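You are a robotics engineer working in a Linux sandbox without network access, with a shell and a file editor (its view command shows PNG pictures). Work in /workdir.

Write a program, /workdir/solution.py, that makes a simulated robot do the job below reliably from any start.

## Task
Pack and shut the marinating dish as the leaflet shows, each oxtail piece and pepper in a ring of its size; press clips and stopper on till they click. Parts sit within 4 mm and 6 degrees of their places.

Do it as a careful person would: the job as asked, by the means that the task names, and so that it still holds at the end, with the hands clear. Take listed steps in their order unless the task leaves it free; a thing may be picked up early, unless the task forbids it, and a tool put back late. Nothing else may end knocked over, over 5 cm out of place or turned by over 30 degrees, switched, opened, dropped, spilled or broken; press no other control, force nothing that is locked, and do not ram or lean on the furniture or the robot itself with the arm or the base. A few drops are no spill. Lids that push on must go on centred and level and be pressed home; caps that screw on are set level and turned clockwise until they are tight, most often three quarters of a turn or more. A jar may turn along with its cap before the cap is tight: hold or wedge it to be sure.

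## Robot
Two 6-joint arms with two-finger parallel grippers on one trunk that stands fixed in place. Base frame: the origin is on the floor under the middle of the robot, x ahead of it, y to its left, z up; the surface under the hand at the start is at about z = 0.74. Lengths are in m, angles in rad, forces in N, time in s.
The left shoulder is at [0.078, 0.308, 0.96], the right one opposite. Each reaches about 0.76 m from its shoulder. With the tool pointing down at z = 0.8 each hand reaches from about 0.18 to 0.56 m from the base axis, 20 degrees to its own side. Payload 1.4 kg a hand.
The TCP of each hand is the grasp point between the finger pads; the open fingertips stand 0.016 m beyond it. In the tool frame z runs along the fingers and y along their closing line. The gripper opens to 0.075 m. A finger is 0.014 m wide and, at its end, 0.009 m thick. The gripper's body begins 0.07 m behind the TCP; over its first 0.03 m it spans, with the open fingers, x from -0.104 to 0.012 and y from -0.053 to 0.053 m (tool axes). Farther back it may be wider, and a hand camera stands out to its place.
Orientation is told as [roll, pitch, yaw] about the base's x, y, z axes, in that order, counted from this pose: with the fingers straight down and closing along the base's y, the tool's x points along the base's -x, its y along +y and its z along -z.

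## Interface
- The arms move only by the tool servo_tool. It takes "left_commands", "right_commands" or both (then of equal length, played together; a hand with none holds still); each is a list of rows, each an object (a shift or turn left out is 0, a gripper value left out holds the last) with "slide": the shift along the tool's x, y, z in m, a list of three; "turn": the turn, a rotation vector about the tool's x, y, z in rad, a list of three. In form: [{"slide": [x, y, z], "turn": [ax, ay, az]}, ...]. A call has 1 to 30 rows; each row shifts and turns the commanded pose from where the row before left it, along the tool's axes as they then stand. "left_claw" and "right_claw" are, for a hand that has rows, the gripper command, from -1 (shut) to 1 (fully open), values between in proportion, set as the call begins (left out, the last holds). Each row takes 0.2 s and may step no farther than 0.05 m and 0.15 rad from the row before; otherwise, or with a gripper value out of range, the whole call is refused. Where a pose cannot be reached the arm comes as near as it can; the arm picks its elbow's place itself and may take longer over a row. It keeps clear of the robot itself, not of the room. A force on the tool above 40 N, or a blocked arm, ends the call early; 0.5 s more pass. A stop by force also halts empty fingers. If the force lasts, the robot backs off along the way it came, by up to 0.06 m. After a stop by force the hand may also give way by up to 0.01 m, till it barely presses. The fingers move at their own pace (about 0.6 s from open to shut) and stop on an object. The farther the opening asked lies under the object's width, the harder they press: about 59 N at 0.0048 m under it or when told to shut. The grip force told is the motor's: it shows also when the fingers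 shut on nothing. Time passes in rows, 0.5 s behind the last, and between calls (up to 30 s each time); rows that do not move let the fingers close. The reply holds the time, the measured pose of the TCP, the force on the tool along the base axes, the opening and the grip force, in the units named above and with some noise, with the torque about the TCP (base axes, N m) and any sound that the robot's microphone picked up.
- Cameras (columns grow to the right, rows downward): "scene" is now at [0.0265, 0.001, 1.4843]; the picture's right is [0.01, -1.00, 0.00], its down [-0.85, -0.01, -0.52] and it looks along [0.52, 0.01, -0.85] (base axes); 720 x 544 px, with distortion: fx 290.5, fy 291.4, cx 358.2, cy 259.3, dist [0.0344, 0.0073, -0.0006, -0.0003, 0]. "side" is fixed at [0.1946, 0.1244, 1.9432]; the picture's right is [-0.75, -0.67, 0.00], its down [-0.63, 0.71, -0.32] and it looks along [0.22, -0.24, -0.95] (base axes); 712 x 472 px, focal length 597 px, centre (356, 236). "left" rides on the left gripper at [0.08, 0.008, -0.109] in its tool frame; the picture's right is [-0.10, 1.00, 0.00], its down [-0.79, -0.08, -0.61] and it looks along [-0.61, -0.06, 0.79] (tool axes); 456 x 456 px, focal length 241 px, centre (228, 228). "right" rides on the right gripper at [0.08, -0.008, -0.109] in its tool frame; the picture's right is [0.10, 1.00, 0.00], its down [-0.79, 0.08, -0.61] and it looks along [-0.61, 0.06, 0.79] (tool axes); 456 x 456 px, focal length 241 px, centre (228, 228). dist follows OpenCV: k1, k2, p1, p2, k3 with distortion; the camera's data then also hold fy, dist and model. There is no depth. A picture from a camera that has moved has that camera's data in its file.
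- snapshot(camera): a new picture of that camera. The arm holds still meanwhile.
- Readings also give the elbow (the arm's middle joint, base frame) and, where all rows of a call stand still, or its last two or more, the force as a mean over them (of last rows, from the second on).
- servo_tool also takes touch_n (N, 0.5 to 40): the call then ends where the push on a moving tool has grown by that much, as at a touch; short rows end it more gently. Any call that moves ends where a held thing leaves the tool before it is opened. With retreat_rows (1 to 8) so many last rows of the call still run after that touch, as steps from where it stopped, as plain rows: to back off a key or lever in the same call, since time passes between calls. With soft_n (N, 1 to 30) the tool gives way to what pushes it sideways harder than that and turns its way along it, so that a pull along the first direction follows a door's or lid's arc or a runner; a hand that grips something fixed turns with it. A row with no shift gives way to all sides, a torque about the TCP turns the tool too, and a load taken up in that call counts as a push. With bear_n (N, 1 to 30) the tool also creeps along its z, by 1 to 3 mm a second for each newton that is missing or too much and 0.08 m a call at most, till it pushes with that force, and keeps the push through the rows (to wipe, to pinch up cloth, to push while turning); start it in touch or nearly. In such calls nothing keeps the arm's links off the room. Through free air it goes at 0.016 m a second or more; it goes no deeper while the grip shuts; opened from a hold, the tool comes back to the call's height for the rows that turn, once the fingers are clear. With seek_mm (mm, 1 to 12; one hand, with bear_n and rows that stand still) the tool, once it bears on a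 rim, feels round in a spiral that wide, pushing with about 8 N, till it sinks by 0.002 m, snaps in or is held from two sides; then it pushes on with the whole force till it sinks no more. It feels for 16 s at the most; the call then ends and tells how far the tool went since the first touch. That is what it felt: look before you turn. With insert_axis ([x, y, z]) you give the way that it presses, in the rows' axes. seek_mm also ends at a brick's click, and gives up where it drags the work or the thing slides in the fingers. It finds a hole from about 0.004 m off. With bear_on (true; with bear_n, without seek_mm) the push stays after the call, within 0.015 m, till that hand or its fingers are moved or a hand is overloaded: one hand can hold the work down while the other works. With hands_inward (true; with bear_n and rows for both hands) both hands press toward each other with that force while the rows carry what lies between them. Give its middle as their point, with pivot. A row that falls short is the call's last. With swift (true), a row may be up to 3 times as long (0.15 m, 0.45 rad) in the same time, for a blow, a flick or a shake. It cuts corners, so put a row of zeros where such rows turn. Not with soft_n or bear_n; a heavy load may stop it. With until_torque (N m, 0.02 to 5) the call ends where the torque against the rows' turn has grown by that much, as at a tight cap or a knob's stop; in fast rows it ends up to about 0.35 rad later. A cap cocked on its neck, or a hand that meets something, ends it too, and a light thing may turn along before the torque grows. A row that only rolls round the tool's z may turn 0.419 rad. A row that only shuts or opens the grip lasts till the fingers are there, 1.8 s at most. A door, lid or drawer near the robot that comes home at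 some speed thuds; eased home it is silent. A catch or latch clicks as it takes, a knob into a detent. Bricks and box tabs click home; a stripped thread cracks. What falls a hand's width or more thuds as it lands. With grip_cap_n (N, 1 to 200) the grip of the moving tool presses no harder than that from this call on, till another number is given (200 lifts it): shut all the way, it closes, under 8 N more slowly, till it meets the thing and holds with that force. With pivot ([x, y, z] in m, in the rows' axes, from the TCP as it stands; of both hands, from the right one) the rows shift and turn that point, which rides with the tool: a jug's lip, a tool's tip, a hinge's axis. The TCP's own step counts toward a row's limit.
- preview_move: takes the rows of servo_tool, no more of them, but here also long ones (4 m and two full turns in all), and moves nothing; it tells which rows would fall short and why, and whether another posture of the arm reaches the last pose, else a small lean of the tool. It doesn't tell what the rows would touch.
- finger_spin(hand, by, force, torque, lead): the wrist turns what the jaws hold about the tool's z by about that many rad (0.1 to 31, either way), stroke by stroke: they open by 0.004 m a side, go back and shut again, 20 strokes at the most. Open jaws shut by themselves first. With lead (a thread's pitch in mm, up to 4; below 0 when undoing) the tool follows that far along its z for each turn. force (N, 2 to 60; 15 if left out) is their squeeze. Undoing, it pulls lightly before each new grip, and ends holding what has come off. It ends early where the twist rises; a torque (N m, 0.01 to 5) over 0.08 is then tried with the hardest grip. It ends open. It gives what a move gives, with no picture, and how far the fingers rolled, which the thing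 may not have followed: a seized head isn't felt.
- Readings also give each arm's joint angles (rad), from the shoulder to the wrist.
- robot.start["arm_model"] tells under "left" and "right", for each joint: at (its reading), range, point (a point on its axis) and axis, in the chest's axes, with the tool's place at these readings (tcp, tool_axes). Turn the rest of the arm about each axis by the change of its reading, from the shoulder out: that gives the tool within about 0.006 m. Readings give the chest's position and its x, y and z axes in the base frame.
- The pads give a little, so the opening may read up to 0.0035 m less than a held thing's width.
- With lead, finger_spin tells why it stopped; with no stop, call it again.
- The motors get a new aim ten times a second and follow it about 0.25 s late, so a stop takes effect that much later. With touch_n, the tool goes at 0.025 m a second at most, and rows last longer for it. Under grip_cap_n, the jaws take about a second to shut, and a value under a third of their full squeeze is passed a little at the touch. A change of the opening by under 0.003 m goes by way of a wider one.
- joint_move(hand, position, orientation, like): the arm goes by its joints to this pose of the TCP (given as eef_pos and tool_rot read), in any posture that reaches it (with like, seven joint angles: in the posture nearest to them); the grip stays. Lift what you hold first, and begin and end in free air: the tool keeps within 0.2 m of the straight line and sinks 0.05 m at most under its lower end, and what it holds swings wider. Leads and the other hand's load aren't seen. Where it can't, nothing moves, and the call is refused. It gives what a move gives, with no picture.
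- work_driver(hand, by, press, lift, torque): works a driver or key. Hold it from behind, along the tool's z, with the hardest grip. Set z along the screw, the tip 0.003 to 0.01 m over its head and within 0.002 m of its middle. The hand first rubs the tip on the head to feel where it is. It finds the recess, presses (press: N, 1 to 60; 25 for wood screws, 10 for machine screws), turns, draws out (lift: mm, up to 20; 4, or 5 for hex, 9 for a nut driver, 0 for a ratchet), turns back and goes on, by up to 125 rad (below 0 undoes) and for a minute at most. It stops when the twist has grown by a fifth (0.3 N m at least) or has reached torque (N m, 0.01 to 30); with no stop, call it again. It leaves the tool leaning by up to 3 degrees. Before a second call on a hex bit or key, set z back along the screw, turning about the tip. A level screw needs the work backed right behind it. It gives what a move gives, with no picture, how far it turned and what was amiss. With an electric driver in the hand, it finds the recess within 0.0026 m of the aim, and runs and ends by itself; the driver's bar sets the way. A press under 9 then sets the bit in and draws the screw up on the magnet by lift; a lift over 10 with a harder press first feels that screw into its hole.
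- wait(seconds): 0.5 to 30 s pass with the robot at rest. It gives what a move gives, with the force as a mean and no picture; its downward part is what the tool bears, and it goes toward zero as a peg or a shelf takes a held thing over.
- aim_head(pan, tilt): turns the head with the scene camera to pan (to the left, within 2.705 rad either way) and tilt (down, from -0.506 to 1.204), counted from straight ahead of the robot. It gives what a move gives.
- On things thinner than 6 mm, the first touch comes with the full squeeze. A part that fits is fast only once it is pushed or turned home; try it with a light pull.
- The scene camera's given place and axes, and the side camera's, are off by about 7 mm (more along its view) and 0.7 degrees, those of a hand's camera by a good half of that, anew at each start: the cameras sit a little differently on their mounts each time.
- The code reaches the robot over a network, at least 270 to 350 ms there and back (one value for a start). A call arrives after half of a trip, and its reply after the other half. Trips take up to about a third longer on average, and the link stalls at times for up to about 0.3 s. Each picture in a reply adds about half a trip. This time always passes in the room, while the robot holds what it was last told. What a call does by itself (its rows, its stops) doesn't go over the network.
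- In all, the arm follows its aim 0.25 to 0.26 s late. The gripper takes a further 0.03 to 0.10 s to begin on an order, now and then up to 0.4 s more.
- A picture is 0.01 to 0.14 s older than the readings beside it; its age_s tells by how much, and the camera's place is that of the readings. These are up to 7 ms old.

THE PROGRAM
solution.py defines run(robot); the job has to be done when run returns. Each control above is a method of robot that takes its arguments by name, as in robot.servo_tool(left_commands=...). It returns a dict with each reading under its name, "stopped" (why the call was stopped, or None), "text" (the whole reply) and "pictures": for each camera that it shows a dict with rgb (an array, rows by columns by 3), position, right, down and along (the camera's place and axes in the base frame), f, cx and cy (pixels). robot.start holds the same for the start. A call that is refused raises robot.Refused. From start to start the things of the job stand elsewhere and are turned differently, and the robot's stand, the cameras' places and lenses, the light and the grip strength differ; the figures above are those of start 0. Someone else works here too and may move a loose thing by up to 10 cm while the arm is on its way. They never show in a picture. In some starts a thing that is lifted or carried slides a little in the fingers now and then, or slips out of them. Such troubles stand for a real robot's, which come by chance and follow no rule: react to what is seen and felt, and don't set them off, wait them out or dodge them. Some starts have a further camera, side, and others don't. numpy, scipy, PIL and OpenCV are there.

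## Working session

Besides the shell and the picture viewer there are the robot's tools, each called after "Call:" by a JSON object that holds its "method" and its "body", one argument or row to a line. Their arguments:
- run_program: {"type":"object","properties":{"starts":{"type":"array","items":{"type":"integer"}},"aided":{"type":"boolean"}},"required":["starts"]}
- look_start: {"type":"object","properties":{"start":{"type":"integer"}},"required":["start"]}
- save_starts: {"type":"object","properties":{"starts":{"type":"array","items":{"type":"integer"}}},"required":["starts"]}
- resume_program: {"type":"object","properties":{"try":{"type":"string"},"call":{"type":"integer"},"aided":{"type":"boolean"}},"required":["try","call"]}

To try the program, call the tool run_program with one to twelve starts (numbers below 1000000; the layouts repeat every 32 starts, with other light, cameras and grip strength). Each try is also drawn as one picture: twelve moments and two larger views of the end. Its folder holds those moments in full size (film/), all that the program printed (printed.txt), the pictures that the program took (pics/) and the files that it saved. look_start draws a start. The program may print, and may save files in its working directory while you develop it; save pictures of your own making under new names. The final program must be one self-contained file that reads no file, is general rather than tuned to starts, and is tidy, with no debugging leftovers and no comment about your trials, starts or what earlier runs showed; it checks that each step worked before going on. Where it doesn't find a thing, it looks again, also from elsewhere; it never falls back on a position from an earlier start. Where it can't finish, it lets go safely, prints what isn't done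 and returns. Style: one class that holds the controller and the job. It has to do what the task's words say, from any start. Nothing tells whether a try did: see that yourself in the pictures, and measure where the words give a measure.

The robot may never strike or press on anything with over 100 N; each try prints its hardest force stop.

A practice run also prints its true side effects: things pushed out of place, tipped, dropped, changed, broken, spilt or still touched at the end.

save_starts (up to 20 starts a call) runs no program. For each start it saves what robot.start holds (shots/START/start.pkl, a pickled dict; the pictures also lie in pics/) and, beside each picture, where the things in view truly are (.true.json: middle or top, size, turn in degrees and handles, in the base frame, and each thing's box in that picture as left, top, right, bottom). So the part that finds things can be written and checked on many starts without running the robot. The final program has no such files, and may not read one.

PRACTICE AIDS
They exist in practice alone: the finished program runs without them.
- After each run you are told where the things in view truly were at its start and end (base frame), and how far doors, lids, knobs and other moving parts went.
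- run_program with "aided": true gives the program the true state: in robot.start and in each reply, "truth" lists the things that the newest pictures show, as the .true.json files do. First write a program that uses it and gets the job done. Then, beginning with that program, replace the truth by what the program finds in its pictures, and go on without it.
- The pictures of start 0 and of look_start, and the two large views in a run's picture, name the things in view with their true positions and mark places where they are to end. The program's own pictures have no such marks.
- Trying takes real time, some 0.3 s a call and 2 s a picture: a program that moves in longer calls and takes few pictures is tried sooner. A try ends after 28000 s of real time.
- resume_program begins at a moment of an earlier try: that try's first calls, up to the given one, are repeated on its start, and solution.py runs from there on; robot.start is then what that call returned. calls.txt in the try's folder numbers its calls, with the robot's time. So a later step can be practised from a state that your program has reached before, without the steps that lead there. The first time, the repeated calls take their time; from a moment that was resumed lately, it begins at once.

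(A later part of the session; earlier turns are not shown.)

Call:
{"method": "run_program", "body": {
  "starts": [67,64,86,66],
  "aided": true
}}

```text
start 67: the program ran to its end; ended at 2062 s after 815 calls; force stops 0; side effects: none; picture: runs/032_start67/film.png
truly, at the start (base frame, m): marinating dish middle [0.455, -0.1, 0.77], turned -90.0 degrees; marinating rack middle [0.683, 0.297, 0.761], turned 128.0 degrees; large curried oxtail piece middle [0.366, 0.4, 0.757], turned -164.0 degrees; large curried oxtail piece middle [0.494, 0.402, 0.757], turned -21.0 degrees; large curried oxtail piece middle [0.442, 0.191, 0.761], turned -59.0 degrees; large curried oxtail piece middle [0.441, 0.269, 0.761], turned 80.0 degrees; small curried oxtail piece middle [0.33, -0.013, 0.757], turned 75.0 degrees; small curried oxtail piece middle [0.467, 0.117, 0.761], turned -1.0 degrees; scotch bonnet pepper middle [0.593, -0.16, 0.756], turned 77.0 degrees; scotch bonnet pepper middle [0.372, -0.308, 0.756], turned -16.0 degrees; marinating lid middle [0.51, -0.482, 0.757], turned 168.0 degrees; lid clip middle [0.577, -0.085, 0.751], turned -165.0 degrees; lid clip middle [0.662, -0.319, 0.751], turned -61.0 degrees; lid clip middle [0.647, -0.18, 0.751], turned 132.0 degrees; lid clip middle [0.636, -0.236, 0.751], turned 42.0 degrees; vent stopper middle [0.584, -0.009, 0.752], turned -2.0 degrees
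truly, at the end (base frame, m): marinating dish middle [0.454, -0.099, 0.77], turned -91.0 degrees; marinating rack middle [0.454, -0.099, 0.767], turned 89.0 degrees; large curried oxtail piece middle [0.492, -0.024, 0.77], turned 118.0 degrees; large curried oxtail piece middle [0.414, -0.175, 0.77], turned 138.0 degrees; large curried oxtail piece middle [0.492, -0.176, 0.77], turned -130.0 degrees; large curried oxtail piece middle [0.417, -0.022, 0.77], turned -129.0 degrees; small curried oxtail piece middle [0.498, -0.1, 0.77], turned -75.0 degrees; small curried oxtail piece middle [0.409, -0.1, 0.77], turned 50.0 degrees; scotch bonnet pepper middle [0.454, -0.063, 0.769], turned -130.0 degrees; scotch bonnet pepper middle [0.452, -0.135, 0.769], turned -137.0 degrees; marinating lid middle [0.454, -0.099, 0.81], turned -91.0 degrees; lid clip middle [0.413, -0.237, 0.799], turned -92.0 degrees; lid clip middle [0.419, 0.041, 0.799], turned -91.0 degrees; lid clip middle [0.489, -0.239, 0.799], turned -91.0 degrees; lid clip middle [0.495, 0.039, 0.799], turned -90.0 degrees; vent stopper middle [0.454, -0.099, 0.828], turned -28.0 degrees
Setback: the rack does not go in
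Setback: the pepper is not where it was seen
The dish is packed and shut.

start 64: the program ran to its end; ended at 1844 s after 703 calls; force stops 0; side effects: none; picture: runs/032_start64/film.png
truly, at the start (base frame, m): marinating dish middle [0.455, -0.2, 0.77], turned -90.0 degrees; marinating rack middle [0.595, 0.096, 0.761], turned -89.0 degrees; large curried oxtail piece middle [0.376, 0.154, 0.761], turned -94.0 degrees; large curried oxtail piece middle [0.451, 0.09, 0.761], turned -4.0 degrees; large curried oxtail piece middle [0.383, 0.016, 0.761], turned 63.0 degrees; large curried oxtail piece middle [0.55, 0.271, 0.757], turned -155.0 degrees; small curried oxtail piece middle [0.452, 0.267, 0.757], turned 131.0 degrees; small curried oxtail piece middle [0.451, 0.015, 0.761], turned -4.0 degrees; scotch bonnet pepper middle [0.59, -0.207, 0.756], turned 70.0 degrees; scotch bonnet pepper middle [0.339, -0.146, 0.756], turned -174.0 degrees; marinating lid middle [0.499, -0.497, 0.757], turned 14.0 degrees; lid clip middle [0.65, -0.311, 0.751], turned -35.0 degrees; lid clip middle [0.348, -0.234, 0.751], turned -4.0 degrees; lid clip middle [0.637, -0.065, 0.751], turned -76.0 degrees; lid clip middle [0.575, -0.306, 0.751], turned -75.0 degrees; vent stopper middle [0.609, -0.128, 0.752], turned 82.0 degrees
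truly, at the end (base frame, m): marinating dish middle [0.455, -0.2, 0.77], turned -90.0 degrees; marinating rack middle [0.455, -0.199, 0.767], turned -90.0 degrees; large curried oxtail piece middle [0.416, -0.122, 0.77], turned 68.0 degrees; large curried oxtail piece middle [0.495, -0.276, 0.77], turned -79.0 degrees; large curried oxtail piece middle [0.417, -0.276, 0.77], turned -27.0 degrees; large curried oxtail piece middle [0.492, -0.125, 0.77], turned 25.0 degrees; small curried oxtail piece middle [0.411, -0.198, 0.77], turned -142.0 degrees; small curried oxtail piece middle [0.499, -0.199, 0.77], turned 34.0 degrees; scotch bonnet pepper middle [0.456, -0.235, 0.769], turned -105.0 degrees; scotch bonnet pepper middle [0.456, -0.163, 0.769], turned -49.0 degrees; marinating lid middle [0.455, -0.2, 0.81], turned -90.0 degrees; lid clip middle [0.494, -0.061, 0.799], turned 90.0 degrees; lid clip middle [0.417, -0.339, 0.799], turned -90.0 degrees; lid clip middle [0.418, -0.061, 0.799], turned 90.0 degrees; lid clip middle [0.493, -0.339, 0.799], turned -90.0 degrees; vent stopper middle [0.455, -0.2, 0.828], turned -58.0 degrees
Setback: the fingers have not got the clip
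Setback: the fingers have not got the clip
Setback: the right hand met something on its way down
The dish is packed and shut.

start 86: the program ran to its end; ended at 273 s after 103 calls; force stops 0; side effects: ma rack is still touched; picture: runs/032_start86/film.png
truly, at the start (base frame, m): marinating dish middle [0.455, -0.2, 0.77], turned -90.0 degrees; marinating rack middle [0.671, 0.19, 0.761], turned 116.0 degrees; large curried oxtail piece middle [0.454, 0.162, 0.761], turned -71.0 degrees; large curried oxtail piece middle [0.453, 0.086, 0.761], turned -4.0 degrees; large curried oxtail piece middle [0.427, 0.004, 0.761], turned -81.0 degrees; large curried oxtail piece middle [0.438, 0.279, 0.757], turned 161.0 degrees; small curried oxtail piece middle [0.382, 0.09, 0.761], turned -71.0 degrees; small curried oxtail piece middle [0.332, -0.155, 0.757], turned -176.0 degrees; scotch bonnet pepper middle [0.621, -0.063, 0.756], turned -177.0 degrees; scotch bonnet pepper middle [0.608, -0.176, 0.756], turned -3.0 degrees; marinating lid middle [0.515, -0.52, 0.757], turned -4.0 degrees; lid clip middle [0.661, -0.311, 0.751], turned -107.0 degrees; lid clip middle [0.586, -0.327, 0.751], turned 34.0 degrees; lid clip middle [0.614, -0.254, 0.751], turned -173.0 degrees; lid clip middle [0.421, -0.403, 0.751], turned -86.0 degrees; vent stopper middle [0.479, -0.385, 0.752], turned 106.0 degrees
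truly, at the end (base frame, m): marinating dish middle [0.46, -0.199, 0.77], turned -89.0 degrees; marinating rack middle [0.044, -0.602, 0.931], turned -95.0 degrees; large curried oxtail piece middle [0.454, 0.162, 0.761], turned -71.0 degrees; large curried oxtail piece middle [0.453, 0.086, 0.761], turned -4.0 degrees; large curried oxtail piece middle [0.427, 0.004, 0.761], turned -81.0 degrees; large curried oxtail piece middle [0.438, 0.279, 0.757], turned 161.0 degrees; small curried oxtail piece middle [0.382, 0.09, 0.761], turned -71.0 degrees; small curried oxtail piece middle [0.332, -0.155, 0.757], turned -176.0 degrees; scotch bonnet pepper middle [0.621, -0.063, 0.756], turned -177.0 degrees; scotch bonnet pepper middle [0.608, -0.176, 0.756], turned -3.0 degrees; marinating lid middle [0.515, -0.52, 0.757], turned -4.0 degrees; lid clip middle [0.661, -0.311, 0.751], turned -107.0 degrees; lid clip middle [0.586, -0.327, 0.751], turned 34.0 degrees; lid clip middle [0.614, -0.254, 0.751], turned -173.0 degrees; lid clip middle [0.421, -0.403, 0.751], turned -86.0 degrees; vent stopper middle [0.479, -0.385, 0.752], turned 106.0 degrees
Setback: the rack does not go in
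Setback: row 1 steps farther than a row can; nothing moved
Setback: row 1 steps farther than a row can; nothing moved
Setback: row 1 steps farther than a row can; nothing moved
Not done: 1 x rack, 2 x pepper, 2 x small oxtail, 4 x large oxtail, 1 x lid, 4 x clip, 1 x stopper

start 66: the program ran to its end; ended at 821 s after 319 calls; force stops 0; side effects: none; picture: runs/032_start66/film.png
truly, at the start (base frame, m): marinating dish middle [0.355, -0.15, 0.77], turned -90.0 degrees; marinating rack middle [0.5, 0.141, 0.761], turned -90.0 degrees; large curried oxtail piece middle [0.478, 0.339, 0.757], turned -71.0 degrees; large curried oxtail piece middle [0.344, 0.139, 0.761], turned -7.0 degrees; large curried oxtail piece middle [0.271, 0.069, 0.761], turned 60.0 degrees; large curried oxtail piece middle [0.392, 0.359, 0.757], turned 179.0 degrees; small curried oxtail piece middle [0.272, 0.146, 0.761], turned -74.0 degrees; small curried oxtail piece middle [0.339, 0.064, 0.761], turned -7.0 degrees; scotch bonnet pepper middle [0.561, -0.179, 0.756], turned 148.0 degrees; scotch bonnet pepper middle [0.564, -0.06, 0.756], turned 12.0 degrees; marinating lid middle [0.39, -0.519, 0.757], turned -17.0 degrees; lid clip middle [0.516, -0.363, 0.751], turned 4.0 degrees; lid clip middle [0.238, -0.129, 0.751], turned -100.0 degrees; lid clip middle [0.443, -0.349, 0.751], turned 141.0 degrees; lid clip middle [0.485, -0.057, 0.751], turned 123.0 degrees; vent stopper middle [0.534, -0.113, 0.752], turned 74.0 degrees
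truly, at the end (base frame, m): marinating dish middle [0.355, -0.151, 0.77], turned -90.0 degrees; marinating rack middle [0.355, -0.151, 0.767], turned -90.0 degrees; large curried oxtail piece middle [0.478, 0.339, 0.757], turned -71.0 degrees; large curried oxtail piece middle [0.392, -0.226, 0.77], turned -170.0 degrees; large curried oxtail piece middle [0.316, -0.227, 0.77], turned 109.0 degrees; large curried oxtail piece middle [0.394, -0.076, 0.77], turned -56.0 degrees; small curried oxtail piece middle [0.399, -0.151, 0.77], turned -56.0 degrees; small curried oxtail piece middle [0.311, -0.15, 0.77], turned 34.0 degrees; scotch bonnet pepper middle [0.354, -0.113, 0.769], turned 141.0 degrees; scotch bonnet pepper middle [0.356, -0.185, 0.769], turned -43.0 degrees; marinating lid middle [0.39, -0.519, 0.757], turned -17.0 degrees; lid clip middle [0.516, -0.363, 0.751], turned 4.0 degrees; lid clip middle [0.238, -0.129, 0.751], turned -100.0 degrees; lid clip middle [0.443, -0.349, 0.751], turned 141.0 degrees; lid clip middle [0.485, -0.057, 0.751], turned 123.0 degrees; vent stopper middle [0.534, -0.113, 0.752], turned 74.0 degrees
Setback: the large oxtail is not where it was seen
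Setback: a large oxtail is not to be seen
Setback: a large oxtail is not to be seen
Setback: a large oxtail is not to be seen
Setback: a large oxtail is not to be seen
Setback: a large oxtail is not to be seen
Setback: a large oxtail is not to be seen
Not done: 1 x large oxtail, 1 x lid, 4 x clip, 1 x stopper
```

```bash
cd /workdir/dev; cat wrap.py | head -5 >/dev/null; grep -n "" /workdir/runs/032_start86/notes.txt | cut -c1-190 | sed -n 1,90p
```

```text
1:4 10s survey 17 rack[-17.0 -8.5 0.0 -0.1] lid[-8.3 9.8 -0.0 0.2] dish[-6.7 3.6 -0.0 0.4] pepp[-16.3 -0.1 0.0 -6.8] pepp[-14.8 2.9 0.0 -14.4] larg[-4.2 -9.2 0.0 166.8] larg[-9.8 -4.6 -0.0 -
2:5 10s survey 17 dish[-6.7 3.6 -0.0 0.4] rack[-17.0 -8.5 0.0 -0.1] lid[-8.3 9.8 -0.0 0.2] pepp[-16.3 -0.1 0.0 -6.8] pepp[-14.8 2.9 0.0 -14.4] larg[-4.2 -9.2 0.0 166.8] larg[-9.8 -4.6 -0.0 -
3:20 63s survey 17 dish[-6.7 3.6 -0.0 0.4] rack[-17.0 -8.5 0.0 -0.1] lid[-8.3 9.8 -0.0 0.2] pepp[-16.3 -0.1 0.0 -6.8] pepp[-14.8 2.9 0.0 -14.4] larg[-4.2 -9.2 0.0 166.8] larg[-9.8 -4.6 -0.0 
4:20 63s calibrated left [-0.4 0.2 -0.2 3.1 -1.1 -0.9] [-5.2 -7.8 -2.5 -0.4 -0.2 -0.0] [3.2 2.4 -4.4 0.2 0.2 -0.0]
5:21 63s survey 17 dish[-6.7 3.6 -0.0 0.4] rack[-17.0 -8.5 0.0 -0.1] lid[-8.3 9.8 -0.0 0.2] pepp[-16.3 -0.1 0.0 -6.8] pepp[-14.8 2.9 0.0 -14.4] larg[-4.2 -9.2 0.0 166.8] larg[-9.8 -4.6 -0.0 
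6:21 63s PLAN rack [654.0 181.5 740.0] left REST [448.1 -166.4 800.0] cost 5.9 w24 face 270 tilt 36 spin 300   cpu 2.7
7:24 77s    locate dish  sup 0.94 c0.90 seen 0.68 h0 moved [-15.2 10.0 1.2 0.1 0.4 -0.5] err[-16.6 -11.7 1.2 -0.1]
8:26 82s    locate rack  sup 0.71 c0.95 seen 0.59 h32 moved [-2.9 -3.3 1.6 -0.2 -0.1 0.4] err[-12.8 -9.6 1.6 0.3]
9:27 84s   lower [36.0] at [1.5 -0.7 40.3] F[-1.5 0.4 -0.8] M[-0.1 -0.4] lag[-1.3 2.5 -4.5]
10:29 88s   lower [13.0 0.0] at [2.6 -1.3 2.9] F[8.9 -2.2 -1.2] M[-0.3 0.7] lag[0.7 3.8 0.9]
11:30 90s  take True gap 25.1
12:33 98s    hold sup 0.58 c0.74 seen 0.58 h26 gap 25.1 moved [0.2 0.9 0.2 -0.4 -0.1 -0.1] err[-17.1 -10.8 6.0 0.1]
13:33 98s   aim: tool off [-22.1 5.5 -38.4 -0.1 0.5 -0.3] world [2.7 6.6 44.1] TRUE[5.6 3.7 38.0 -0.0] tilt 1 EST[5.6 4.7 44.0]
14:34 102s   lower [13.0] at [-3.6 0.2 9.5] F[1.1 -1.0 -0.8] M[-0.1 0.2] lag[2.3 -4.3 9.0]
15:35 105s    home 1 at [-0.1 -1.2 -2.3] F[0.4 -0.4 -1.4] M[0.1 0.2] lag[2.4 -3.1 11.4]
16:37 111s    home 1 at [0.4 -0.6 4.6] F[-5.2 5.7 -2.7] M[-0.5 -0.2] lag[2.0 -2.4 6.8]
17:37 111s   touch 4 h 11.2 at [0.4 -0.6 16.8] F[-5.2 5.7 -2.7] M[-0.5 -0.2] lag[2.0 -2.4 6.8]
18:39 115s  CONFIRM rack False TRUE[5.6 3.7 38.0 -0.0] tilt 1 EST[0.0 0.0 0.0]
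19:39 115s PLAN rack [438.5 -181.7 800.0] right seat [438.4 -211.7 746.0] cost 0.1 w10 face 0 tilt 0 spin 0   cpu 0.1
20:42 124s survey 17 dish[-7.7 4.8 -0.0 -0.3] rack[-17.5 -9.7 -0.0 -0.2] lid[-8.3 9.8 -0.0 0.2] pepp[-16.3 -0.1 0.0 -6.8] pepp[-14.8 2.9 0.0 -14.4] larg[-4.2 -9.2 0.0 166.8] larg[-9.8 -4.6 -
21:57 167s survey 17 dish[-7.7 4.8 -0.0 -0.3] rack[-17.5 -9.7 -0.0 -0.2] lid[-8.3 9.8 -0.0 0.2] pepp[-16.3 -0.1 0.0 -6.8] pepp[-14.8 2.9 0.0 -14.4] larg[-4.2 -9.2 0.0 166.8] larg[-9.8 -4.6 -
22:57 167s calibrated right [-0.6 0.3 0.2 -0.8 -3.1 1.1] [-10.6 -2.2 1.8 -0.4 -0.2 -0.0] [-3.3 -2.1 -5.2 -0.0 0.3 0.2]
23:57 167s PLAN rack [438.5 -181.7 800.0] right seat [447.3 -195.2 746.0] cost 0.2 w10 face 0 tilt 0 spin 0   cpu 0.1
24:59 174s    locate rack  sup 0.90 c0.91 seen 0.68 h29 moved [12.7 7.5 -0.2 0.1 -0.0 0.7] err[-10.3 3.1 -0.2 0.6]
25:59 174s  take False gap 26.2
26:59 174s PLAN rack [445.7 -168.9 800.0] right seat [454.8 -182.3 746.0] cost 0.2 w10 face 0 tilt 0 spin 0   cpu 0.1
27:61 177s    locate rack  sup 0.91 c0.93 seen 0.57 h35 moved [-0.1 0.5 -0.2 0.1 0.1 -0.0] err[-10.6 3.5 -0.2 0.5]
28:62 180s   lower [36.0] at [-0.7 -0.2 38.2] F[0.0 -0.4 0.8] M[-0.2 -0.1] lag[1.2 0.5 -2.9]
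29:64 184s   lower [13.0 0.0] at [-0.7 0.8 -0.9] F[0.0 0.0 0.4] M[-0.3 0.3] lag[1.5 -0.6 -1.9]
30:65 186s  take True gap 11.1
31:68 191s    hold sup 0.83 c0.96 seen 0.49 h32 gap 11.0 moved [0.2 0.4 0.2 -0.1 -0.3 0.0] err[-10.4 1.8 1.5 -0.1]
32:68 191s   aim: tool off [2.7 2.3 -72.5 -0.9 -0.1 0.5] world [-2.2 -2.3 72.5] TRUE[14.0 -7.0 71.0 -0.0] tilt 1 EST[-2.2 2.9 72.5]
33:70 196s   lower [78.0 66.0] at [-0.3 1.6 72.5] F[-2.8 -1.5 0.0] M[-0.2 0.2] lag[2.3 -0.8 0.6]
34:71 198s   lower [38.0] at [0.7 1.4 53.2] F[0.0 0.2 8.2] M[1.6 1.3] lag[1.4 -1.1 -14.6]
35:73 202s   lower [78.0 66.0] at [-0.2 -1.1 62.1] F[1.7 0.0 -2.0] M[0.1 0.0] lag[1.6 -2.0 6.9]
36:74 205s   lower [38.0] at [1.1 -0.3 53.5] F[2.3 0.1 5.4] M[2.3 1.7] lag[0.8 -0.9 -8.6]
37:76 209s   lower [78.0 66.0] at [0.6 -0.6 66.7] F[1.4 1.2 -1.5] M[0.1 0.1] lag[0.8 2.2 7.1]
38:77 211s   lower [38.0] at [0.7 1.2 53.6] F[1.5 0.9 4.8] M[1.3 1.0] lag[0.7 1.4 -8.5]
39:79 217s   push (3, 3) at [-3.3 -0.0 53.3] [-0.9 0.6 0.1] F[-2.5 -0.9 -1.5] M[-0.1 -0.3] lag[1.3 2.3 5.4]
40:80 219s   lower [38.0] at [-0.3 0.9 50.3] F[-1.4 -0.7 4.1] M[0.9 0.0] lag[1.9 1.5 -6.9]
41:82 223s   lower [78.0 66.0] at [1.2 -0.5 65.0] F[1.7 -0.2 -2.0] M[-0.5 -0.4] lag[-0.1 2.5 7.4]
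42:83 226s   lower [38.0] at [1.2 1.0 53.4] F[1.5 1.0 3.8] M[0.1 0.7] lag[-0.6 1.2 -8.0]
43:85 232s   push (3, 3) at [-4.6 -1.9 52.2] [-0.7 0.4 -0.3] F[1.2 0.2 -1.3] M[-0.7 -0.4] lag[0.3 3.4 6.7]
44:86 234s   lower [38.0] at [-3.3 -2.4 50.9] F[1.2 0.5 2.9] M[-0.4 -1.9] lag[3.9 6.0 -6.1]
45:88 238s   lower [78.0 66.0] at [0.7 0.8 68.5] F[1.0 0.8 -0.3] M[-0.5 -0.4] lag[0.3 2.2 6.1]
46:89 240s   lower [38.0] at [0.5 1.5 51.9] F[-0.3 -1.2 3.5] M[0.5 0.4] lag[0.4 1.0 -7.8]
47:91 247s   push (3, 5) at [-0.6 0.3 52.2] [0.2 0.3 0.3] F[-0.5 -0.3 -1.1] M[-0.9 -0.3] lag[0.7 2.6 5.6]
48:92 249s   lower [38.0] at [0.9 0.3 50.4] F[0.0 0.2 2.0] M[-2.6 -1.1] lag[-0.1 2.8 -6.8]
49:94 253s   lower [78.0 66.0] at [-0.2 1.3 66.2] F[4.7 1.2 -1.3] M[-0.2 0.8] lag[1.4 0.0 5.1]
50:95 255s   lower [38.0] at [3.8 -0.5 53.4] F[0.9 0.1 4.8] M[0.3 0.2] lag[-2.0 1.0 -10.6]
51:97 262s   push (3, 5) at [-5.8 12.4 48.4] [-1.6 -2.1 -0.5] F[-1.4 -1.7 -0.9] M[0.3 0.3] lag[2.4 -2.0 4.5]
52:98 264s   lower [38.0] at [-4.7 11.1 47.4] F[-1.2 1.0 4.3] M[5.8 -2.1] lag[6.8 -11.1 -4.7]
53:98 264s SETBACK the rack does not go in
54:98 264s EXCEPTION ^^^^^^^^^^^^^^^^^^^^^^^^^^^^^^^^^^^^^^^^^^^^^^^^^^^^
55:  File "solution.py", line 814, in drive
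56:    reply = self.call("servo_tool", **{hand + "_commands": rows[first:first + 30]}, **options)
57:  File "solution.py", line 2006, in call
58:    r=super().call(name,**k)
59:  File "solution.py", line 730, in call
60:    reply = getattr(self.robot, name)(**arguments)
61:  File "solution.py", line 1943, in f
62:    r=getattr(s.r,name)(**kw);s.log.append((name,kw,dict(r,pictures={n:dict(p,rgb=cv2.imencode('.jpg',p['rgb'],[cv2.IMWRITE_JPEG_QUALITY,97,cv2.IMWRITE_JPEG_SAMPLING_FACTOR,cv2.IMWRITE_JP
65:           ~~~~~~~~~~~~^^
68:Refused: row 1 steps farther than a row can; nothing moved
69:
70:98 264s EXCEPTION ^^^^^^^^^^^^^^^^^^^^^^^^^^^^^^^^^^^^^^^^^^^^^^^^^^^^
71:  File "solution.py", line 814, in drive
72:    reply = self.call("servo_tool", **{hand + "_commands": rows[first:first + 30]}, **options)
73:  File "solution.py", line 2006, in call
74:    r=super().call(name,**k)
75:  File "solution.py", line 730, in call
76:    reply = getattr(self.robot, name)(**arguments)
77:  File "solution.py", line 1943, in f
78:    r=getattr(s.r,name)(**kw);s.log.append((name,kw,dict(r,pictures={n:dict(p,rgb=cv2.imencode('.jpg',p['rgb'],[cv2.IMWRITE_JPEG_QUALITY,97,cv2.IMWRITE_JPEG_SAMPLING_FACTOR,cv2.IMWRITE_JP
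81:           ~~~~~~~~~~~~^^
84:Refused: row 1 steps farther than a row can; nothing moved
85:
86:98 264s EXCEPTION ^^^^^^^^^^^^^^^^^^^^^^^^^^^^^^^^^^^^^^^^^^^^^^^^^^^^
87:  File "solution.py", line 814, in drive
88:    reply = self.call("servo_tool", **{hand + "_commands": rows[first:first + 30]}, **options)
89:  File "solution.py", line 2006, in call
90:    r=super().call(name,**k)
```

```bash
cd /workdir/dev; cat pdev.py
```

```text
def tp(t):
    P=tpose(t);return P@turn(2,math.pi/2) if kindof(t) in (CLIP,LARGE,SMALL) else P
_fit=fit;_last=[None];_all=[]
def fit(*a,**k):
    _last[0]=_fit(*a,**k);_all.append(_last[0]);return _last[0]
def f1(x): return '['+' '.join('%.1f'%v for v in np.ravel(x))+']'
class Dev(DishPacker):
    def note(s,*a):
        s.f.write(f"{len(s.robot.log)-1} {s.state['time_s']:.0f}s "+' '.join(map(str,a))+'\n');s.f.flush()
    def true(s,kind,pose):
        c=[t for t in s.robot.truth or [] if kindof(t) is kind or (kind in OXTAIL and kindof(t) in OXTAIL)]
        t=min(c,key=lambda t:apart(tp(t),pose)) if c else None
        return t if t and apart(tp(t),pose)<.08 else None
    def err(s,kind,pose):
        t=s.true(kind,pose)
        if not t: return ''
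        return 'err'+f1(np.r_[(pose[:3,3]-tp(t)[:3,3])/MM,wrap(heading(pose)-heading(tp(t)),2*math.pi if kind in OXTAIL else math.pi)/DEG])+(' WRONGSIZE' if kindof(t) is not kind else '')
    def rel(s,c):
        TP=s.held(c.hand) if s.arms[c.hand].holds else c.thing.pose
        t=s.true(c.thing.kind,TP);h=c.site.host and s.true(c.site.host.kind,c.site.host.pose)
        if not(t and h): return ''
        H=tp(h);H=H@turn(2,math.pi*round(wrap(heading(c.site.host.pose)-heading(H))/math.pi))
        e=between(H@c.site.offset@turn(2,c.spin),tp(t));y=wrap(heading(tp(t))-heading(H@c.site.offset@turn(2,c.spin)),math.pi)
        P=np.linalg.solve(H@c.site.offset@turn(2,c.spin),tp(t))
        return 'TRUE'+f1(np.r_[P[:3,3]/MM,y/DEG])+f" tilt {t['tilt']}"+(' EST'+f1(np.linalg.solve(c.site.pose()@turn(2,c.spin),TP)[:3,3]/MM))
    def call(s,name,**k):
        r=super().call(name,**k)
        if r.get('heard') or r.get('stopped') or 'out of reach' in r['text'] or 'would meet' in r['text']: s.note('  !!',r.get('heard',''),r.get('stopped') or '',*[l[:200] for l in r['text'].split('\n') if 'reach' in l or 'would meet' in l])
        return r
    def look(s,h):
        v=super().look(h);s.robot.log[-1][1].update(camera_pose=v.camera,tool=v.tool,hidden=np.packbits(v.hidden),tag='',items=[]);v.items=s.robot.log[-1][1]['items'];return v
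    def sg(s):
        g=_last[0];return f'sup {g.support:.2f} c{g.contrast:.2f} seen {g.seen:.2f} h{g.holes}'
    def locate(s,view,thing,*a,**k):
        _all.clear();p=super().locate(view,thing,*a,**k);_last[0]=next((g for g in _all if g.pose is p),None) or max(_all,key=lambda g:g.contrast);q=_last[0].pose
        if hasattr(view,'items'): view.items.append((thing.kind.name,q))
        s.note('   locate',thing.kind.name,'NONE' if p is None else '',s.sg(),'moved',f1(mmdeg(between(thing.pose,q))),s.err(thing.kind,q));return p
    def check_hold(s,h,view,**k):
        arm=s.arms[h];b=arm.in_hand.copy();r=super().check_hold(h,view,**k);q=view.tool@arm.in_hand;view.items.append((arm.holds.kind.name,q))
        s.note('   hold',s.sg(),'gap %.1f'%(s.gap(h)/MM),'moved',f1(mmdeg(between(b,arm.in_hand))),s.err(arm.holds.kind,q));return r
    def calibrate(s,h):
        super().calibrate(h);s.note('calibrated',h,f1(s.arms[h].errors[:6]/DEG),f1(mmdeg(s.arms[h].errors[6:12])),f1(mmdeg(s.arms[h].errors[12:18])))
    def survey(s):
        v=super().survey();s.note('survey',len(s.things),' '.join(f'{t.kind.name[:4]}{s.err(t.kind,t.pose)[3:]}' for t in s.things if not t.seat and t.kind is not TRAY));return v
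    def plan(s,*a):
        t=_tm.process_time();c=super().plan(*a);g=c.grip
        s.note('PLAN',c.thing.kind.name,f1(c.thing.pose[:3,3]/MM),c.hand,'seat' if c.site.final else 'REST',f1(c.site.pose()[:3,3]/MM),f'cost {c.cost:.1f} w{g.width} face {c.facing/DEG:.0f} tilt {c.tilt/DEG:.0f} spin {c.spin/DEG:.0f}',f'skew {g.skew/DEG:.0f} roll {g.roll/DEG:.0f}' if g.plain else '','SLIDE'+f1(mmdeg(between(s.one(DISH).pose,c.slide))) if c.slide is not None else '','cpu %.1f'%(_tm.process_time()-t));return c
    def st(s,h): return f"F{f1(s.state[h+'_contact_force'])} M{f1(np.array(s.state[h+'_torque'][:2])*10)} lag{f1((s.arms[h].aim[:3,3]-s.reading(h)[:3,3])/MM)}"
    def lower(s,h,goal,heights,**k):
        m=super().lower(h,goal,heights,**k);s.note('  lower',f1(np.array(heights)/MM),'at',f1((s.tool(h)-goal)[:3,3]/MM),s.st(h));return m
    def push(s,h,goal,lag,*a,**k):
        r=super().push(h,goal,lag,*a,**k);s.note('  push',a,'at',f1((s.tool(h)-goal)[:3,3]/MM),f1(mmdeg(between(goal,s.tool(h)))[3:]),s.st(h));return r
    def touch_down(s,h,goal,*a):
        n=len(s.robot.log);r=super().touch_down(h,goal,*a);s.note('  touch',len(s.robot.log)-n,'h %.1f'%(r/MM),'at',f1((s.tool(h)-goal)[:3,3]/MM),s.st(h));return r
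    def home_in(s,h,goal,*a):
        n=len(s.robot.log);r=super().home_in(h,goal,*a);s.note('   home',len(s.robot.log)-n,'at',f1((s.tool(h)-goal)[:3,3]/MM),s.st(h));return r
    def lead(s,h,aims):
        super().lead(h,aims)
        if len(aims)==1: s.note('  lead',f1(s.tool(h)[:3,3]/MM),s.st(h))
    def grasp(s,c):
        r=super().grasp(c);s.note(' take',r,'gap %.1f'%(s.gap(c.hand)/MM));return r
    def take_aim(s,c,*a,**k):
        g=super().take_aim(c,*a,**k);s.note('  aim: tool off',f1(mmdeg(between(g,s.tool(c.hand)))),'world',f1((s.tool(c.hand)-g)[:3,3]/MM),s.rel(c));return g
    def sits(s,kind,miss,l):
        r=super().sits(kind,miss,l);s.note('  sits',kind.name,r,f1(mmdeg(miss)));return r
    def advance(s):
        _os.makedirs('states',exist_ok=True);open(f'states/{len(s.robot.log)-1}.pkl','wb').write(dump_state(s));return super().advance()
    def final(s):
        T=s.robot.truth or [];d=s.true(DISH,s.one(DISH).pose);r=s.true(RACK,s.one(RACK).pose)
        if not(d and r): return ''
        D,R=tp(d),tp(r);R=R@turn(2,math.pi*round(wrap(heading(D)-heading(R))/math.pi));o='rack'+f1(mmdeg(between(D,R))[[0,1,5]])
        for t in T:
            if kindof(t) in FOOD and apart(tp(t),D)<.11:
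                S=[x for st in STEPS if st[0] is kindof(t) for x in st[2]];o+=' %s%.1f/%.1f%s'%(t['name'][:2],min(apart(tp(t),R@x) for x in S)/MM,min(apart(tp(t),D@x) for x in S)/MM,' TILT%d'%t['tilt'] if t['tilt']>2 else '')
        return o
    def inspect(s,things):
        super().inspect(things);s.note(' INSPECTED',all(t.seat for t in things),'est',f1(mmdeg(between(s.one(DISH).pose,s.one(RACK).pose))[[0,1,5]]),s.final())
    def press(s,h,t,tool):
        s.note(' PRESS',t.kind.name,s.latched);return super().press(h,t,tool)
    def sidestep(s,h,g,w):
        r=super().sidestep(h,g,w);s.note('  SIDESTEP',f1((r-g)[:3,3]/MM));return r
    def attempt(s,*moves):
        def wrapped(m):
            def f():
                try: return m()
                except Setback: raise
                except Exception:
                    import traceback;s.note('EXCEPTION',traceback.format_exc()[-900:]);raise
            return f
        return super().attempt(*map(wrapped,moves))
    def correct(s,c,t):
        s.note(' CORRECT',c.thing.kind.name,s.rel(c));return super().correct(c,t)
    def confirm(s,c,t):
        try: super().confirm(c,t)
        finally: s.note(' CONFIRM',c.thing.kind.name,bool(c.thing.seat),s.rel(c))
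_init=Setback.__init__
def run(robot):
    r=Logged(robot)
    if RESUME:
        r.start=dict(r.start,pictures={h:dict(position=[0,0,0],right=[1,0,0],down=[0,1,0],along=[0,0,1]) for h in SIDE});r.log+=[('pad',{},{})]*RESUME[0]
        for k,v in RESUME[2].items(): r.start.setdefault(k,v)
    s=Dev(r);s.f=open('notes.txt','w')
    if RESUME: load_state(s,_b64.b64decode(RESUME[1]))
    if 'START' in globals(): vars(s).update(START)
    def init(e,*a): _init(e,*a);s.note('SETBACK',a[0])
    Setback.__init__=init
    try: s.probe() if hasattr(s,'probe') else s.run()
    finally:
        r.log[0]=('start',{},dict(r.log[0][2],pictures={n:dict(p,rgb=cv2.imencode('.jpg',p['rgb'])[1]) for n,p in r.log[0][2]['pictures'].items() if 'rgb' in p}))
        r.save();s.note('END')
```

```bash
cd /workdir/dev; grep -n "PLAN\|SETBACK\|survey\|NONE" /workdir/runs/032_start66/notes.txt | tail -22 | cut -c1-250; grep "survey" /workdir/runs/032_start66/notes.txt | head -1 | cut -c1-500; echo; grep -v "^ \|^$" /workdir/runs/032_start67/notes.txt | sed -n 6,75p | grep -v "home\|survey" | cut -c1-150 | head -60
```

```text
136:164 428s PLAN small oxtail [274.2 151.8 744.0] right seat [405.7 -144.3 753.0] cost 4.1 w43 face 135 tilt 8 spin 135   cpu 0.2
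174:194 500s PLAN large oxtail [351.8 146.9 744.0] right seat [399.1 -219.8 753.0] cost 5.3 w55 face 90 tilt 0 spin 180   cpu 1.7
207:220 568s PLAN large oxtail [278.3 76.0 744.0] right seat [323.2 -220.0 753.0] cost 4.6 w48 face 195 tilt 0 spin 105   cpu 1.0
241:246 630s PLAN large oxtail [480.3 352.7 740.0] left seat [324.0 -68.1 753.0] cost 3.0 w48 face 195 tilt 0 spin 30   cpu 0.5
242:249 642s    locate small oxtail NONE sup 0.45 c0.37 seen 0.98 h0 moved [-0.6 0.1 0.0 0.0 0.0 -121.9] err[9.0 13.8 0.0 55.2] WRONGSIZE
243:251 645s    locate small oxtail NONE sup 0.46 c0.37 seen 0.98 h0 moved [0.4 -0.6 0.1 0.0 -0.0 157.0] err[7.9 14.2 0.1 -25.9] WRONGSIZE
244:251 645s SETBACK the large oxtail is not where it was seen
245:255 655s survey 17 dish[5.4 6.4 0.0 -0.4] lid[9.6 2.7 0.0 0.7] larg[3.8 11.6 0.0 163.6] larg[2.4 14.1 0.0 173.1] clip[11.7 5.4 0.0 6.2] clip[7.7 8.3 0.0 -2.9] clip[11.1 4.1 0.0 -1.1] clip[5.1 6.2 0.0 -0.9] stop[7.2 6.6 0.0 89.7]
246:255 655s PLAN large oxtail [480.4 353.1 740.0] left seat [324.0 -68.1 753.0] cost 3.3 w48 face 165 tilt 0 spin 60   cpu 0.4
247:257 662s    locate small oxtail NONE sup 0.38 c0.38 seen 0.98 h0 moved [11.7 -4.2 0.1 0.0 -0.0 -15.4] err[-4.3 12.5 0.1 169.5] WRONGSIZE
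250:259 665s PLAN large oxtail [395.8 370.6 740.0] left seat [400.0 -69.0 753.0] cost 2.7 w48 face 15 tilt -8 spin 105   cpu 0.2
303:313 805s SETBACK a large oxtail is not to be seen
304:315 813s survey 17 dish[5.4 6.7 0.0 -0.4] lid[9.6 2.7 0.0 0.7] smal[12.2 15.9 0.0 -95.5] WRONGSIZE clip[11.7 5.4 0.0 6.2] clip[7.7 8.3 0.0 -2.9] clip[11.1 4.1 0.0 -1.1] clip[5.1 6.2 0.0 -0.9] stop[7.2 6.6 0.0 89.7]
305:315 813s SETBACK a large oxtail is not to be seen
306:316 813s survey 17 dish[5.4 6.7 0.0 -0.4] lid[9.6 2.7 0.0 0.7] smal[12.2 15.9 0.0 -95.5] WRONGSIZE clip[11.7 5.4 0.0 6.2] clip[7.7 8.3 0.0 -2.9] clip[11.1 4.1 0.0 -1.1] clip[5.1 6.2 0.0 -0.9] stop[7.2 6.6 0.0 89.7]
307:316 813s SETBACK a large oxtail is not to be seen
308:317 813s survey 17 dish[5.4 6.7 0.0 -0.4] lid[9.6 2.7 0.0 0.7] smal[12.2 15.9 0.0 -95.5] WRONGSIZE clip[11.7 5.4 0.0 6.2] clip[7.7 8.3 0.0 -2.9] clip[11.1 4.1 0.0 -1.1] clip[5.1 6.2 0.0 -0.9] stop[7.2 6.6 0.0 89.7]
309:317 813s SETBACK a large oxtail is not to be seen
310:318 813s survey 17 dish[5.4 6.7 0.0 -0.4] lid[9.6 2.7 0.0 0.7] smal[12.2 15.9 0.0 -95.5] WRONGSIZE clip[11.7 5.4 0.0 6.2] clip[7.7 8.3 0.0 -2.9] clip[11.1 4.1 0.0 -1.1] clip[5.1 6.2 0.0 -0.9] stop[7.2 6.6 0.0 89.7]
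311:318 813s SETBACK a large oxtail is not to be seen
312:319 813s survey 17 dish[5.4 6.7 0.0 -0.4] lid[9.6 2.7 0.0 0.7] smal[12.2 15.9 0.0 -95.5] WRONGSIZE clip[11.7 5.4 0.0 6.2] clip[7.7 8.3 0.0 -2.9] clip[11.1 4.1 0.0 -1.1] clip[5.1 6.2 0.0 -0.9] stop[7.2 6.6 0.0 89.7]
313:319 813s SETBACK a large oxtail is not to be seen
4 11s survey 17 rack[5.4 10.9 0.0 1.0] lid[9.6 2.7 0.0 0.7] dish[7.3 7.2 0.0 0.7] pepp[6.2 9.6 0.0 24.4] pepp[7.8 8.8 0.0 -17.9] larg[0.8 8.3 -0.0 -12.2] larg[1.8 6.8 -0.0 -8.7] larg[3.8 11.6 0.0 163.6] smal[5.0 7.8 -0.0 11.8] smal[2.2 5.8 -0.0 -169.2] larg[2.3 13.7 0.0 171.5] clip[11.7 5.4 0.0 6.2] clip[7.7 8.3 0.0 -2.9] clip[11.1 4.1 0.0 -1.1] clip[5.1 6.2 0.0 -0.9] stop[8.5 8.7 0.0 89.7]

21 59s PLAN rack [682.1 300.0 740.0] left REST [450.5 -126.0 800.0] cost 7.9 w24 face 270 tilt 42 spin 300 skew -15 roll 0  cpu 2.3
23 71s    locate dish  sup 0.95 c0.92 seen 0.65 h0 moved [-3.0 -1.4 -0.2 0.2 0.8 0.3] err[-2.7 1.0 -0.2 -0.5]
25 75s    locate rack  sup 0.55 c0.89 seen 0.57 h26 moved [-0.7 -1.1 0.4 -0.1 -0.0 0.4] err[0.3 3.2 0.4 -0.3]
26 78s   lower [36.0] at [-1.8 2.2 34.9] F[-1.7 -0.1 0.4] M[0.2 0.3] lag[-0.3 0.1 -3.8]
28 82s   lower [13.0 0.0] at [0.5 1.9 0.4] F[8.0 -0.9 -1.7] M[-0.2 0.7] lag[-1.5 -0.7 -3.6]
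29 84s  take True gap 26.9
31 86s    hold sup 0.67 c0.72 seen 0.53 h8 gap 26.9 moved [-0.4 1.3 -0.3 0.2 -1.2 15.5] err[-0.2 1.5 6.7 0.4]
33 92s    hold sup 0.36 c0.39 seen 0.56 h3 gap 25.5 moved [0.0 0.0 -0.0 -0.0 0.0 -0.0] err[-3.4 5.5 4.7 10.3]
33 92s   aim: tool off [-31.2 3.9 -41.7 -1.7 0.4 0.5] world [3.6 6.0 51.8] TRUE[5.3 -0.8 47.0 -10.0] tilt 1 EST[7.2 3.5 51.7]
34 95s   lower [13.0] at [1.5 -1.4 14.1] F[0.1 -0.4 -1.4] M[0.3 0.6] lag[-4.8 -4.0 -3.6]
42 119s   touch 9 h 10.2 at [-1.1 0.2 8.7] F[-2.3 1.8 -1.5] M[-0.3 0.0] lag[-2.4 -3.6 4.4]
44 123s  CONFIRM rack False TRUE[5.3 -0.8 47.0 -10.0] tilt 1 EST[0.0 0.0 0.0]
44 123s PLAN rack [452.0 -129.0 800.0] right seat [452.3 -99.0 746.0] cost 0.3 w10 face 0 tilt 0 spin 0   cpu 0.2
62 176s calibrated right [-0.4 0.3 0.3 -0.2 -0.7 1.8] [-6.7 2.0 2.0 -0.3 -0.1 -0.0] [2.1 -0.9 7.1 -0.4 -0.0 0.1]
62 176s PLAN rack [452.0 -129.0 800.0] right seat [452.3 -99.0 746.0] cost 0.4 w10 face 0 tilt 0 spin 0   cpu 0.1
64 184s    locate rack  sup 0.91 c0.93 seen 0.54 h35 moved [-6.3 1.6 -0.4 -0.0 0.2 -11.0] err[-8.2 3.3 -0.4 -0.5]
65 186s   lower [36.0] at [-3.7 -1.2 32.3] F[1.7 0.2 -0.2] M[0.3 -0.1] lag[-0.1 -0.4 1.3]
67 190s   lower [13.0 0.0] at [0.9 -0.4 1.2] F[0.3 0.1 0.1] M[-0.5 0.1] lag[-1.8 -0.6 -4.4]
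68 192s  take True gap 11.1
71 198s    hold sup 0.70 c0.84 seen 0.51 h29 gap 11.1 moved [-0.1 0.0 0.3 -0.1 0.2 0.1] err[-9.3 2.6 1.8 0.2]
71 198s   aim: tool off [2.4 0.0 -73.8 -0.5 0.7 0.4] world [-0.5 -2.7 73.7] TRUE[-7.0 -5.0 72.0 -12.0] tilt 1 EST[-3.2 0.3 73.8]
73 201s   lower [78.0 66.0] at [-0.6 -0.6 66.9] F[1.2 1.8 -1.6] M[-0.2 0.0] lag[0.2 3.1 4.4]
74 204s   lower [38.0] at [-0.5 -0.3 53.6] F[3.5 2.2 6.2] M[-1.4 2.1] lag[1.0 3.7 -11.2]
76 207s   lower [78.0 66.0] at [0.9 1.0 66.5] F[0.1 -0.7 -0.7] M[-0.3 0.0] lag[-2.0 -0.7 0.7]
77 210s   lower [38.0] at [-0.6 -0.5 53.3] F[2.7 2.9 7.3] M[0.9 1.1] lag[-1.2 -0.6 -14.6]
79 213s   lower [78.0 66.0] at [0.5 0.0 65.7] F[-0.5 -1.1 -2.4] M[-0.1 -0.3] lag[-1.2 -1.2 3.0]
80 216s   lower [38.0] at [-2.3 -1.9 53.2] F[2.4 1.9 5.8] M[-1.3 2.2] lag[1.0 1.0 -12.2]
82 221s   push (3, 3) at [3.6 -4.2 53.5] [1.5 -0.1 -0.6] F[2.6 1.4 0.1] M[-1.3 -0.3] lag[-1.5 0.8 2.5]
83 223s   lower [38.0] at [3.0 -3.0 52.1] F[-2.7 -1.5 3.3] M[-0.8 -0.5] lag[-3.9 2.9 -11.6]
85 227s   lower [78.0 66.0] at [-2.2 0.5 63.1] F[1.1 1.0 -2.3] M[0.1 0.1] lag[1.8 1.0 6.5]
86 229s   lower [38.0] at [0.1 -0.9 53.6] F[2.6 1.9 5.0] M[0.6 1.0] lag[2.5 1.4 -9.1]
88 235s   push (3, 3) at [9.0 -0.4 54.2] [2.3 -0.0 -0.4] F[2.0 0.9 -1.8] M[0.1 -0.3] lag[0.7 0.8 5.3]
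89 237s   lower [38.0] at [4.1 -1.8 52.7] F[3.0 1.5 3.2] M[-1.4 2.2] lag[-3.2 2.7 -9.5]
91 241s   lower [78.0 66.0] at [-1.5 0.5 63.7] F[1.6 0.4 -0.2] M[0.2 -0.3] lag[0.6 2.0 4.7]
92 243s   lower [38.0] at [0.2 2.3 53.7] F[2.7 2.0 4.7] M[-1.1 4.0] lag[0.7 0.0 -11.0]
94 249s   push (3, 5) at [7.0 2.2 52.8] [1.7 -0.7 -0.2] F[1.0 0.4 -0.8] M[0.2 -0.2] lag[-0.4 2.1 4.2]
95 251s   lower [38.0] at [6.4 2.5 51.6] F[-2.9 -2.3 1.7] M[1.1 -0.3] lag[-6.6 -0.3 -9.6]
97 255s   lower [78.0 66.0] at [-1.2 0.4 67.4] F[6.5 3.9 -1.7] M[0.1 0.7] lag[1.9 -0.3 6.0]
98 257s   lower [38.0] at [-0.1 -0.0 53.5] F[2.5 2.7 4.2] M[-0.8 1.9] lag[2.2 0.8 -9.4]
100 263s   push (3, 5) at [8.3 5.4 54.7] [1.1 -1.5 -0.8] F[-0.9 -1.2 -1.9] M[-0.1 -0.2] lag[0.3 -0.6 4.4]
101 266s   lower [38.0] at [7.1 3.0 51.5] F[2.2 1.9 4.9] M[-1.2 0.7] lag[-6.4 -3.9 -9.4]
101 266s SETBACK the rack does not go in
104 273s   lower [13.0] at [-1.1 -1.4 15.7] F[1.1 0.9 -0.5] M[-0.1 0.0] lag[1.9 0.7 4.0]
113 300s   touch 10 h -0.2 at [0.2 0.2 0.3] F[-1.6 0.1 -1.4] M[0.2 0.3] lag[-0.0 -1.2 1.2]
117 309s PLAN rack [445.8 -130.7 800.0] right seat [446.9 -97.0 746.0] cost 0.6 w24 face 270 tilt 0 spin 0   cpu 0.1
119 317s    locate rack  sup 0.92 c0.92 seen 0.90 h44 moved [1.6 0.2 -0.2 0.1 0.2 0.1] err[-7.8 3.0 -0.2 -0.4]
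120 319s   lower [36.0] at [-0.1 1.9 38.6] F[0.2 -0.9 0.3] M[0.3 -0.1] lag[1.0 0.3 -2.8]
122 323s   lower [13.0 0.0] at [0.6 0.6 -0.2] F[-0.6 -0.8 0.5] M[0.2 -0.1] lag[-0.8 -2.0 -4.2]
123 325s  take True gap 25.1
126 331s    hold sup 0.91 c0.90 seen 0.73 h41 gap 25.1 moved [-0.1 -0.3 -0.0 0.0 0.2 -0.1] err[-8.8 2.8 1.7 -0.3]
126 331s   aim: tool off [-2.0 -2.2 -76.7 0.5 -0.1 0.6] world [1.9 -2.5 76.7] TRUE[-0.9 -7.0 75.0 -1.0] tilt 1 EST[-2.8 -2.0 76.7]
128 334s   lower [78.0 66.0] at [-0.5 0.5 68.1] F[5.9 3.4 -1.7] M[-0.3 0.3] lag[-0.2 1.5 1.2]
129 337s   lower [38.0] at [0.3 0.8 50.4] F[3.0 0.8 5.9] M[-1.1 -0.6] lag[-0.1 0.2 -11.1]
131 341s   lower [78.0 66.0] at [0.4 0.2 66.1] F[-1.1 -0.8 -1.8] M[0.1 -0.2] lag[-0.3 1.5 4.6]
132 343s   lower [38.0] at [-0.5 2.3 49.5] F[2.7 0.3 2.7] M[2.7 2.1] lag[0.5 -0.5 -6.9]
134 346s   lower [78.0 66.0] at [0.5 -0.6 66.2] F[-1.9 -0.9 -1.0] M[0.0 0.4] lag[1.5 -1.2 4.1]
135 349s   lower [38.0] at [0.5 -0.5 50.2] F[3.0 2.7 3.4] M[-4.3 -2.6] lag[0.4 1.2 -8.1]
137 355s   push (3, 3) at [-2.5 -5.2 50.3] [1.0 0.5 -0.7] F[-0.1 0.1 -1.8] M[0.1 0.1] lag[2.2 0.4 3.4]
138 357s   lower [38.0] at [-2.0 -3.6 48.7] F[1.3 0.7 2.6] M[-4.0 2.1] lag[4.2 4.3 -7.2]
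140 361s   lower [78.0 66.0] at [-0.5 0.8 65.3] F[3.3 1.6 -0.9] M[-0.4 -0.2] lag[-0.2 1.9 2.8]
```

```bash
cd /workdir/dev; cat sv.py | head -20; sed -n 12,60p dv.py; python sv.py 032_start66:249,257,261
```

```text
# sv.py RUN:k,k RUN:k ... : show logged hand pictures with what was fitted
from dv import *
ims=[]
for a in sys.argv[1:]:
    run,ks=a.split(':');L=load(run);V=views(run,L)
    for k in map(int,ks.split(',')):
        k=max(i for i in range(k+1) if L[i][2].get('pictures'))
        ims.append(draw(V[k],V[k].items,2,label=f'{run[-2:]}:{k}')[:580] if k in V else cv2.resize(list(L[k][2]['pictures'].values())[0]['rgb'][110:400,130:586],None,fx=2,fy=2,interpolation=cv2.INTER_CUBIC))
    del L,V
save(grid(ims,min(len(ims),2)))
            for p in x.get('pictures',{}).values():
                if p['rgb'].ndim<3: p['rgb']=cv2.imdecode(p['rgb'],1)
    return L
def save(im,n='m'): cv2.imwrite(f'/workdir/dev/img/{n}.png',np.ascontiguousarray(im[...,::-1]))
def T4(c): T=shift(*c[0]);T[:3,:3]=c[1];return T
def mmdeg(x): return np.r_[x[:3]/MM,x[3:6]/DEG].round(1)
def draw(view,items,sc=2,crop=None,label=''):
    im=cv2.resize(view.rgb,None,fx=sc,fy=sc,interpolation=cv2.INTER_CUBIC)
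    h=cv2.resize(view.hidden,None,fx=sc,fy=sc,interpolation=cv2.INTER_NEAREST)>0
    im[h]=(im[h]*0.7+np.array([0,0,50])).astype(np.uint8)
    for n,(kind,pose) in enumerate(items):
        for _,_,S in kind.layers:
            for p in outline(S,pose,view,3/sc*1.5)[1]:
                if abs(p).max()<2000: cv2.circle(im,tuple(((p+.5)*sc-.5).round().astype(int).tolist()),0 if sc<3 else 1,[(0,255,0),(255,255,0),(255,0,255)][n%3],-1)
    if crop is not None:
        c,r=crop;c=np.clip(np.array(c),r,np.array(view.rgb.shape[1::-1])-r).astype(int);im=im[(c[1]-r)*sc:(c[1]+r)*sc,(c[0]-r)*sc:(c[0]+r)*sc].copy()
    cv2.putText(im,str(label),(2,12),0,0.42,(0,0,0),3);cv2.putText(im,str(label),(2,12),0,0.42,(255,255,0));return im
def grid(ims,n):
    h=max(i.shape[0] for i in ims);w=max(i.shape[1] for i in ims);M=np.zeros((h*((len(ims)+n-1)//n),w*n,3),np.uint8)
    for k,i in enumerate(ims): M[k//n*h:k//n*h+i.shape[0],k%n*w:k%n*w+i.shape[1]]=i
    return M
def views(run,L=None):
    L=L or load(run);V={}
    for k,(n,kw,r) in enumerate(L):
        if 'camera_pose' in kw:
            v=View(r['pictures'][kw['camera']],kw['camera_pose']);v.hidden=np.unpackbits(kw['hidden']).reshape(456,456);v.tag=kw.get('tag');v.items=[(next(K for K in (*KINDS.values(),TRAY) if K.name==a),b) for a,b in kw.get('items',[])];v.truth=r.get('truth');v.tool=kw['tool'];v.k=k;v.hand=kw['camera'];V[k]=v
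    return V
def shape_fit(model,g,sig,obs,sched=(6,4,3,2,2),psig=(.01,.01,1e-4,1e-4,1e-4,.1)):
    # obs: list of [pose, views]; model(g)->layers
    g=np.array(g,float);g0=g.copy();n=len(g)
    for reach in sched:
        M=[]
        for oi,(pose,vs) in enumerate(obs):
            for v in vs:
                for li,(col,least,S) in enumerate(model(g)):
                    X,uv,nr=outline(S,pose,v,3)
                    if not len(X): continue
                    ok=v.shows(uv)&v.shows(uv+3*nr)&v.shows(uv-3*nr)
                    if ok.sum()<5: continue
                    X,uv,nr=X[ok],uv[ok],nr[ok];off,fall=edges(v.colour(col),uv,nr,reach);k=fall>least
                    W=np.vstack(S);D=[]
                    # express each point by its two hull corners
                    A=np.vstack([(i+o,j+o) for s,o in zip(S,np.cumsum([0]+[len(s) for s in S])) if v.local(apply(pose,s))[:,2].min()>.01 for h in [cv2.convexHull(v.pixels(apply(pose,s)).astype(np.float32),returnPoints=False)[:,0]] for i,j in zip(h,np.roll(h,-1))])
                    d=W[A[:,1]]-W[A[:,0]];t=np.clip(((X[:,None]-W[A[:,0]])*d).sum(-1)/((d*d).sum(-1)+1e-12),0,1);e=np.linalg.norm(W[A[:,0]]+d*t[...,None]-X[:,None],axis=-1).argmin(1)
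                    M.append((oi,li,v,A[e][k],t[np.arange(len(X)),e][k,None],(uv+nr*off[:,None])[k],nr[k]))
        def res(z):
            W=[np.vstack(S) for _,_,S in model(z[:n])];P=[o[0]@step(z[n+6*i:n+6*i+6]*MM) for i,o in enumerate(obs)]
            return np.concatenate([(z[:n]-g0)/sig,z[n:]*MM/np.tile(psig,len(obs))]+[((v.pixels(apply(P[oi],W[li][A[:,0]]*(1-t)+W[li][A[:,1]]*t))-uv)*nr).sum(1) for oi,li,v,A,t,uv,nr in M])
        r=least_squares(res,np.r_[g,np.zeros(6*len(obs))],loss='cauchy',f_scale=max(reach/4,.6),max_nfev=10);g=r.x[:n]
```

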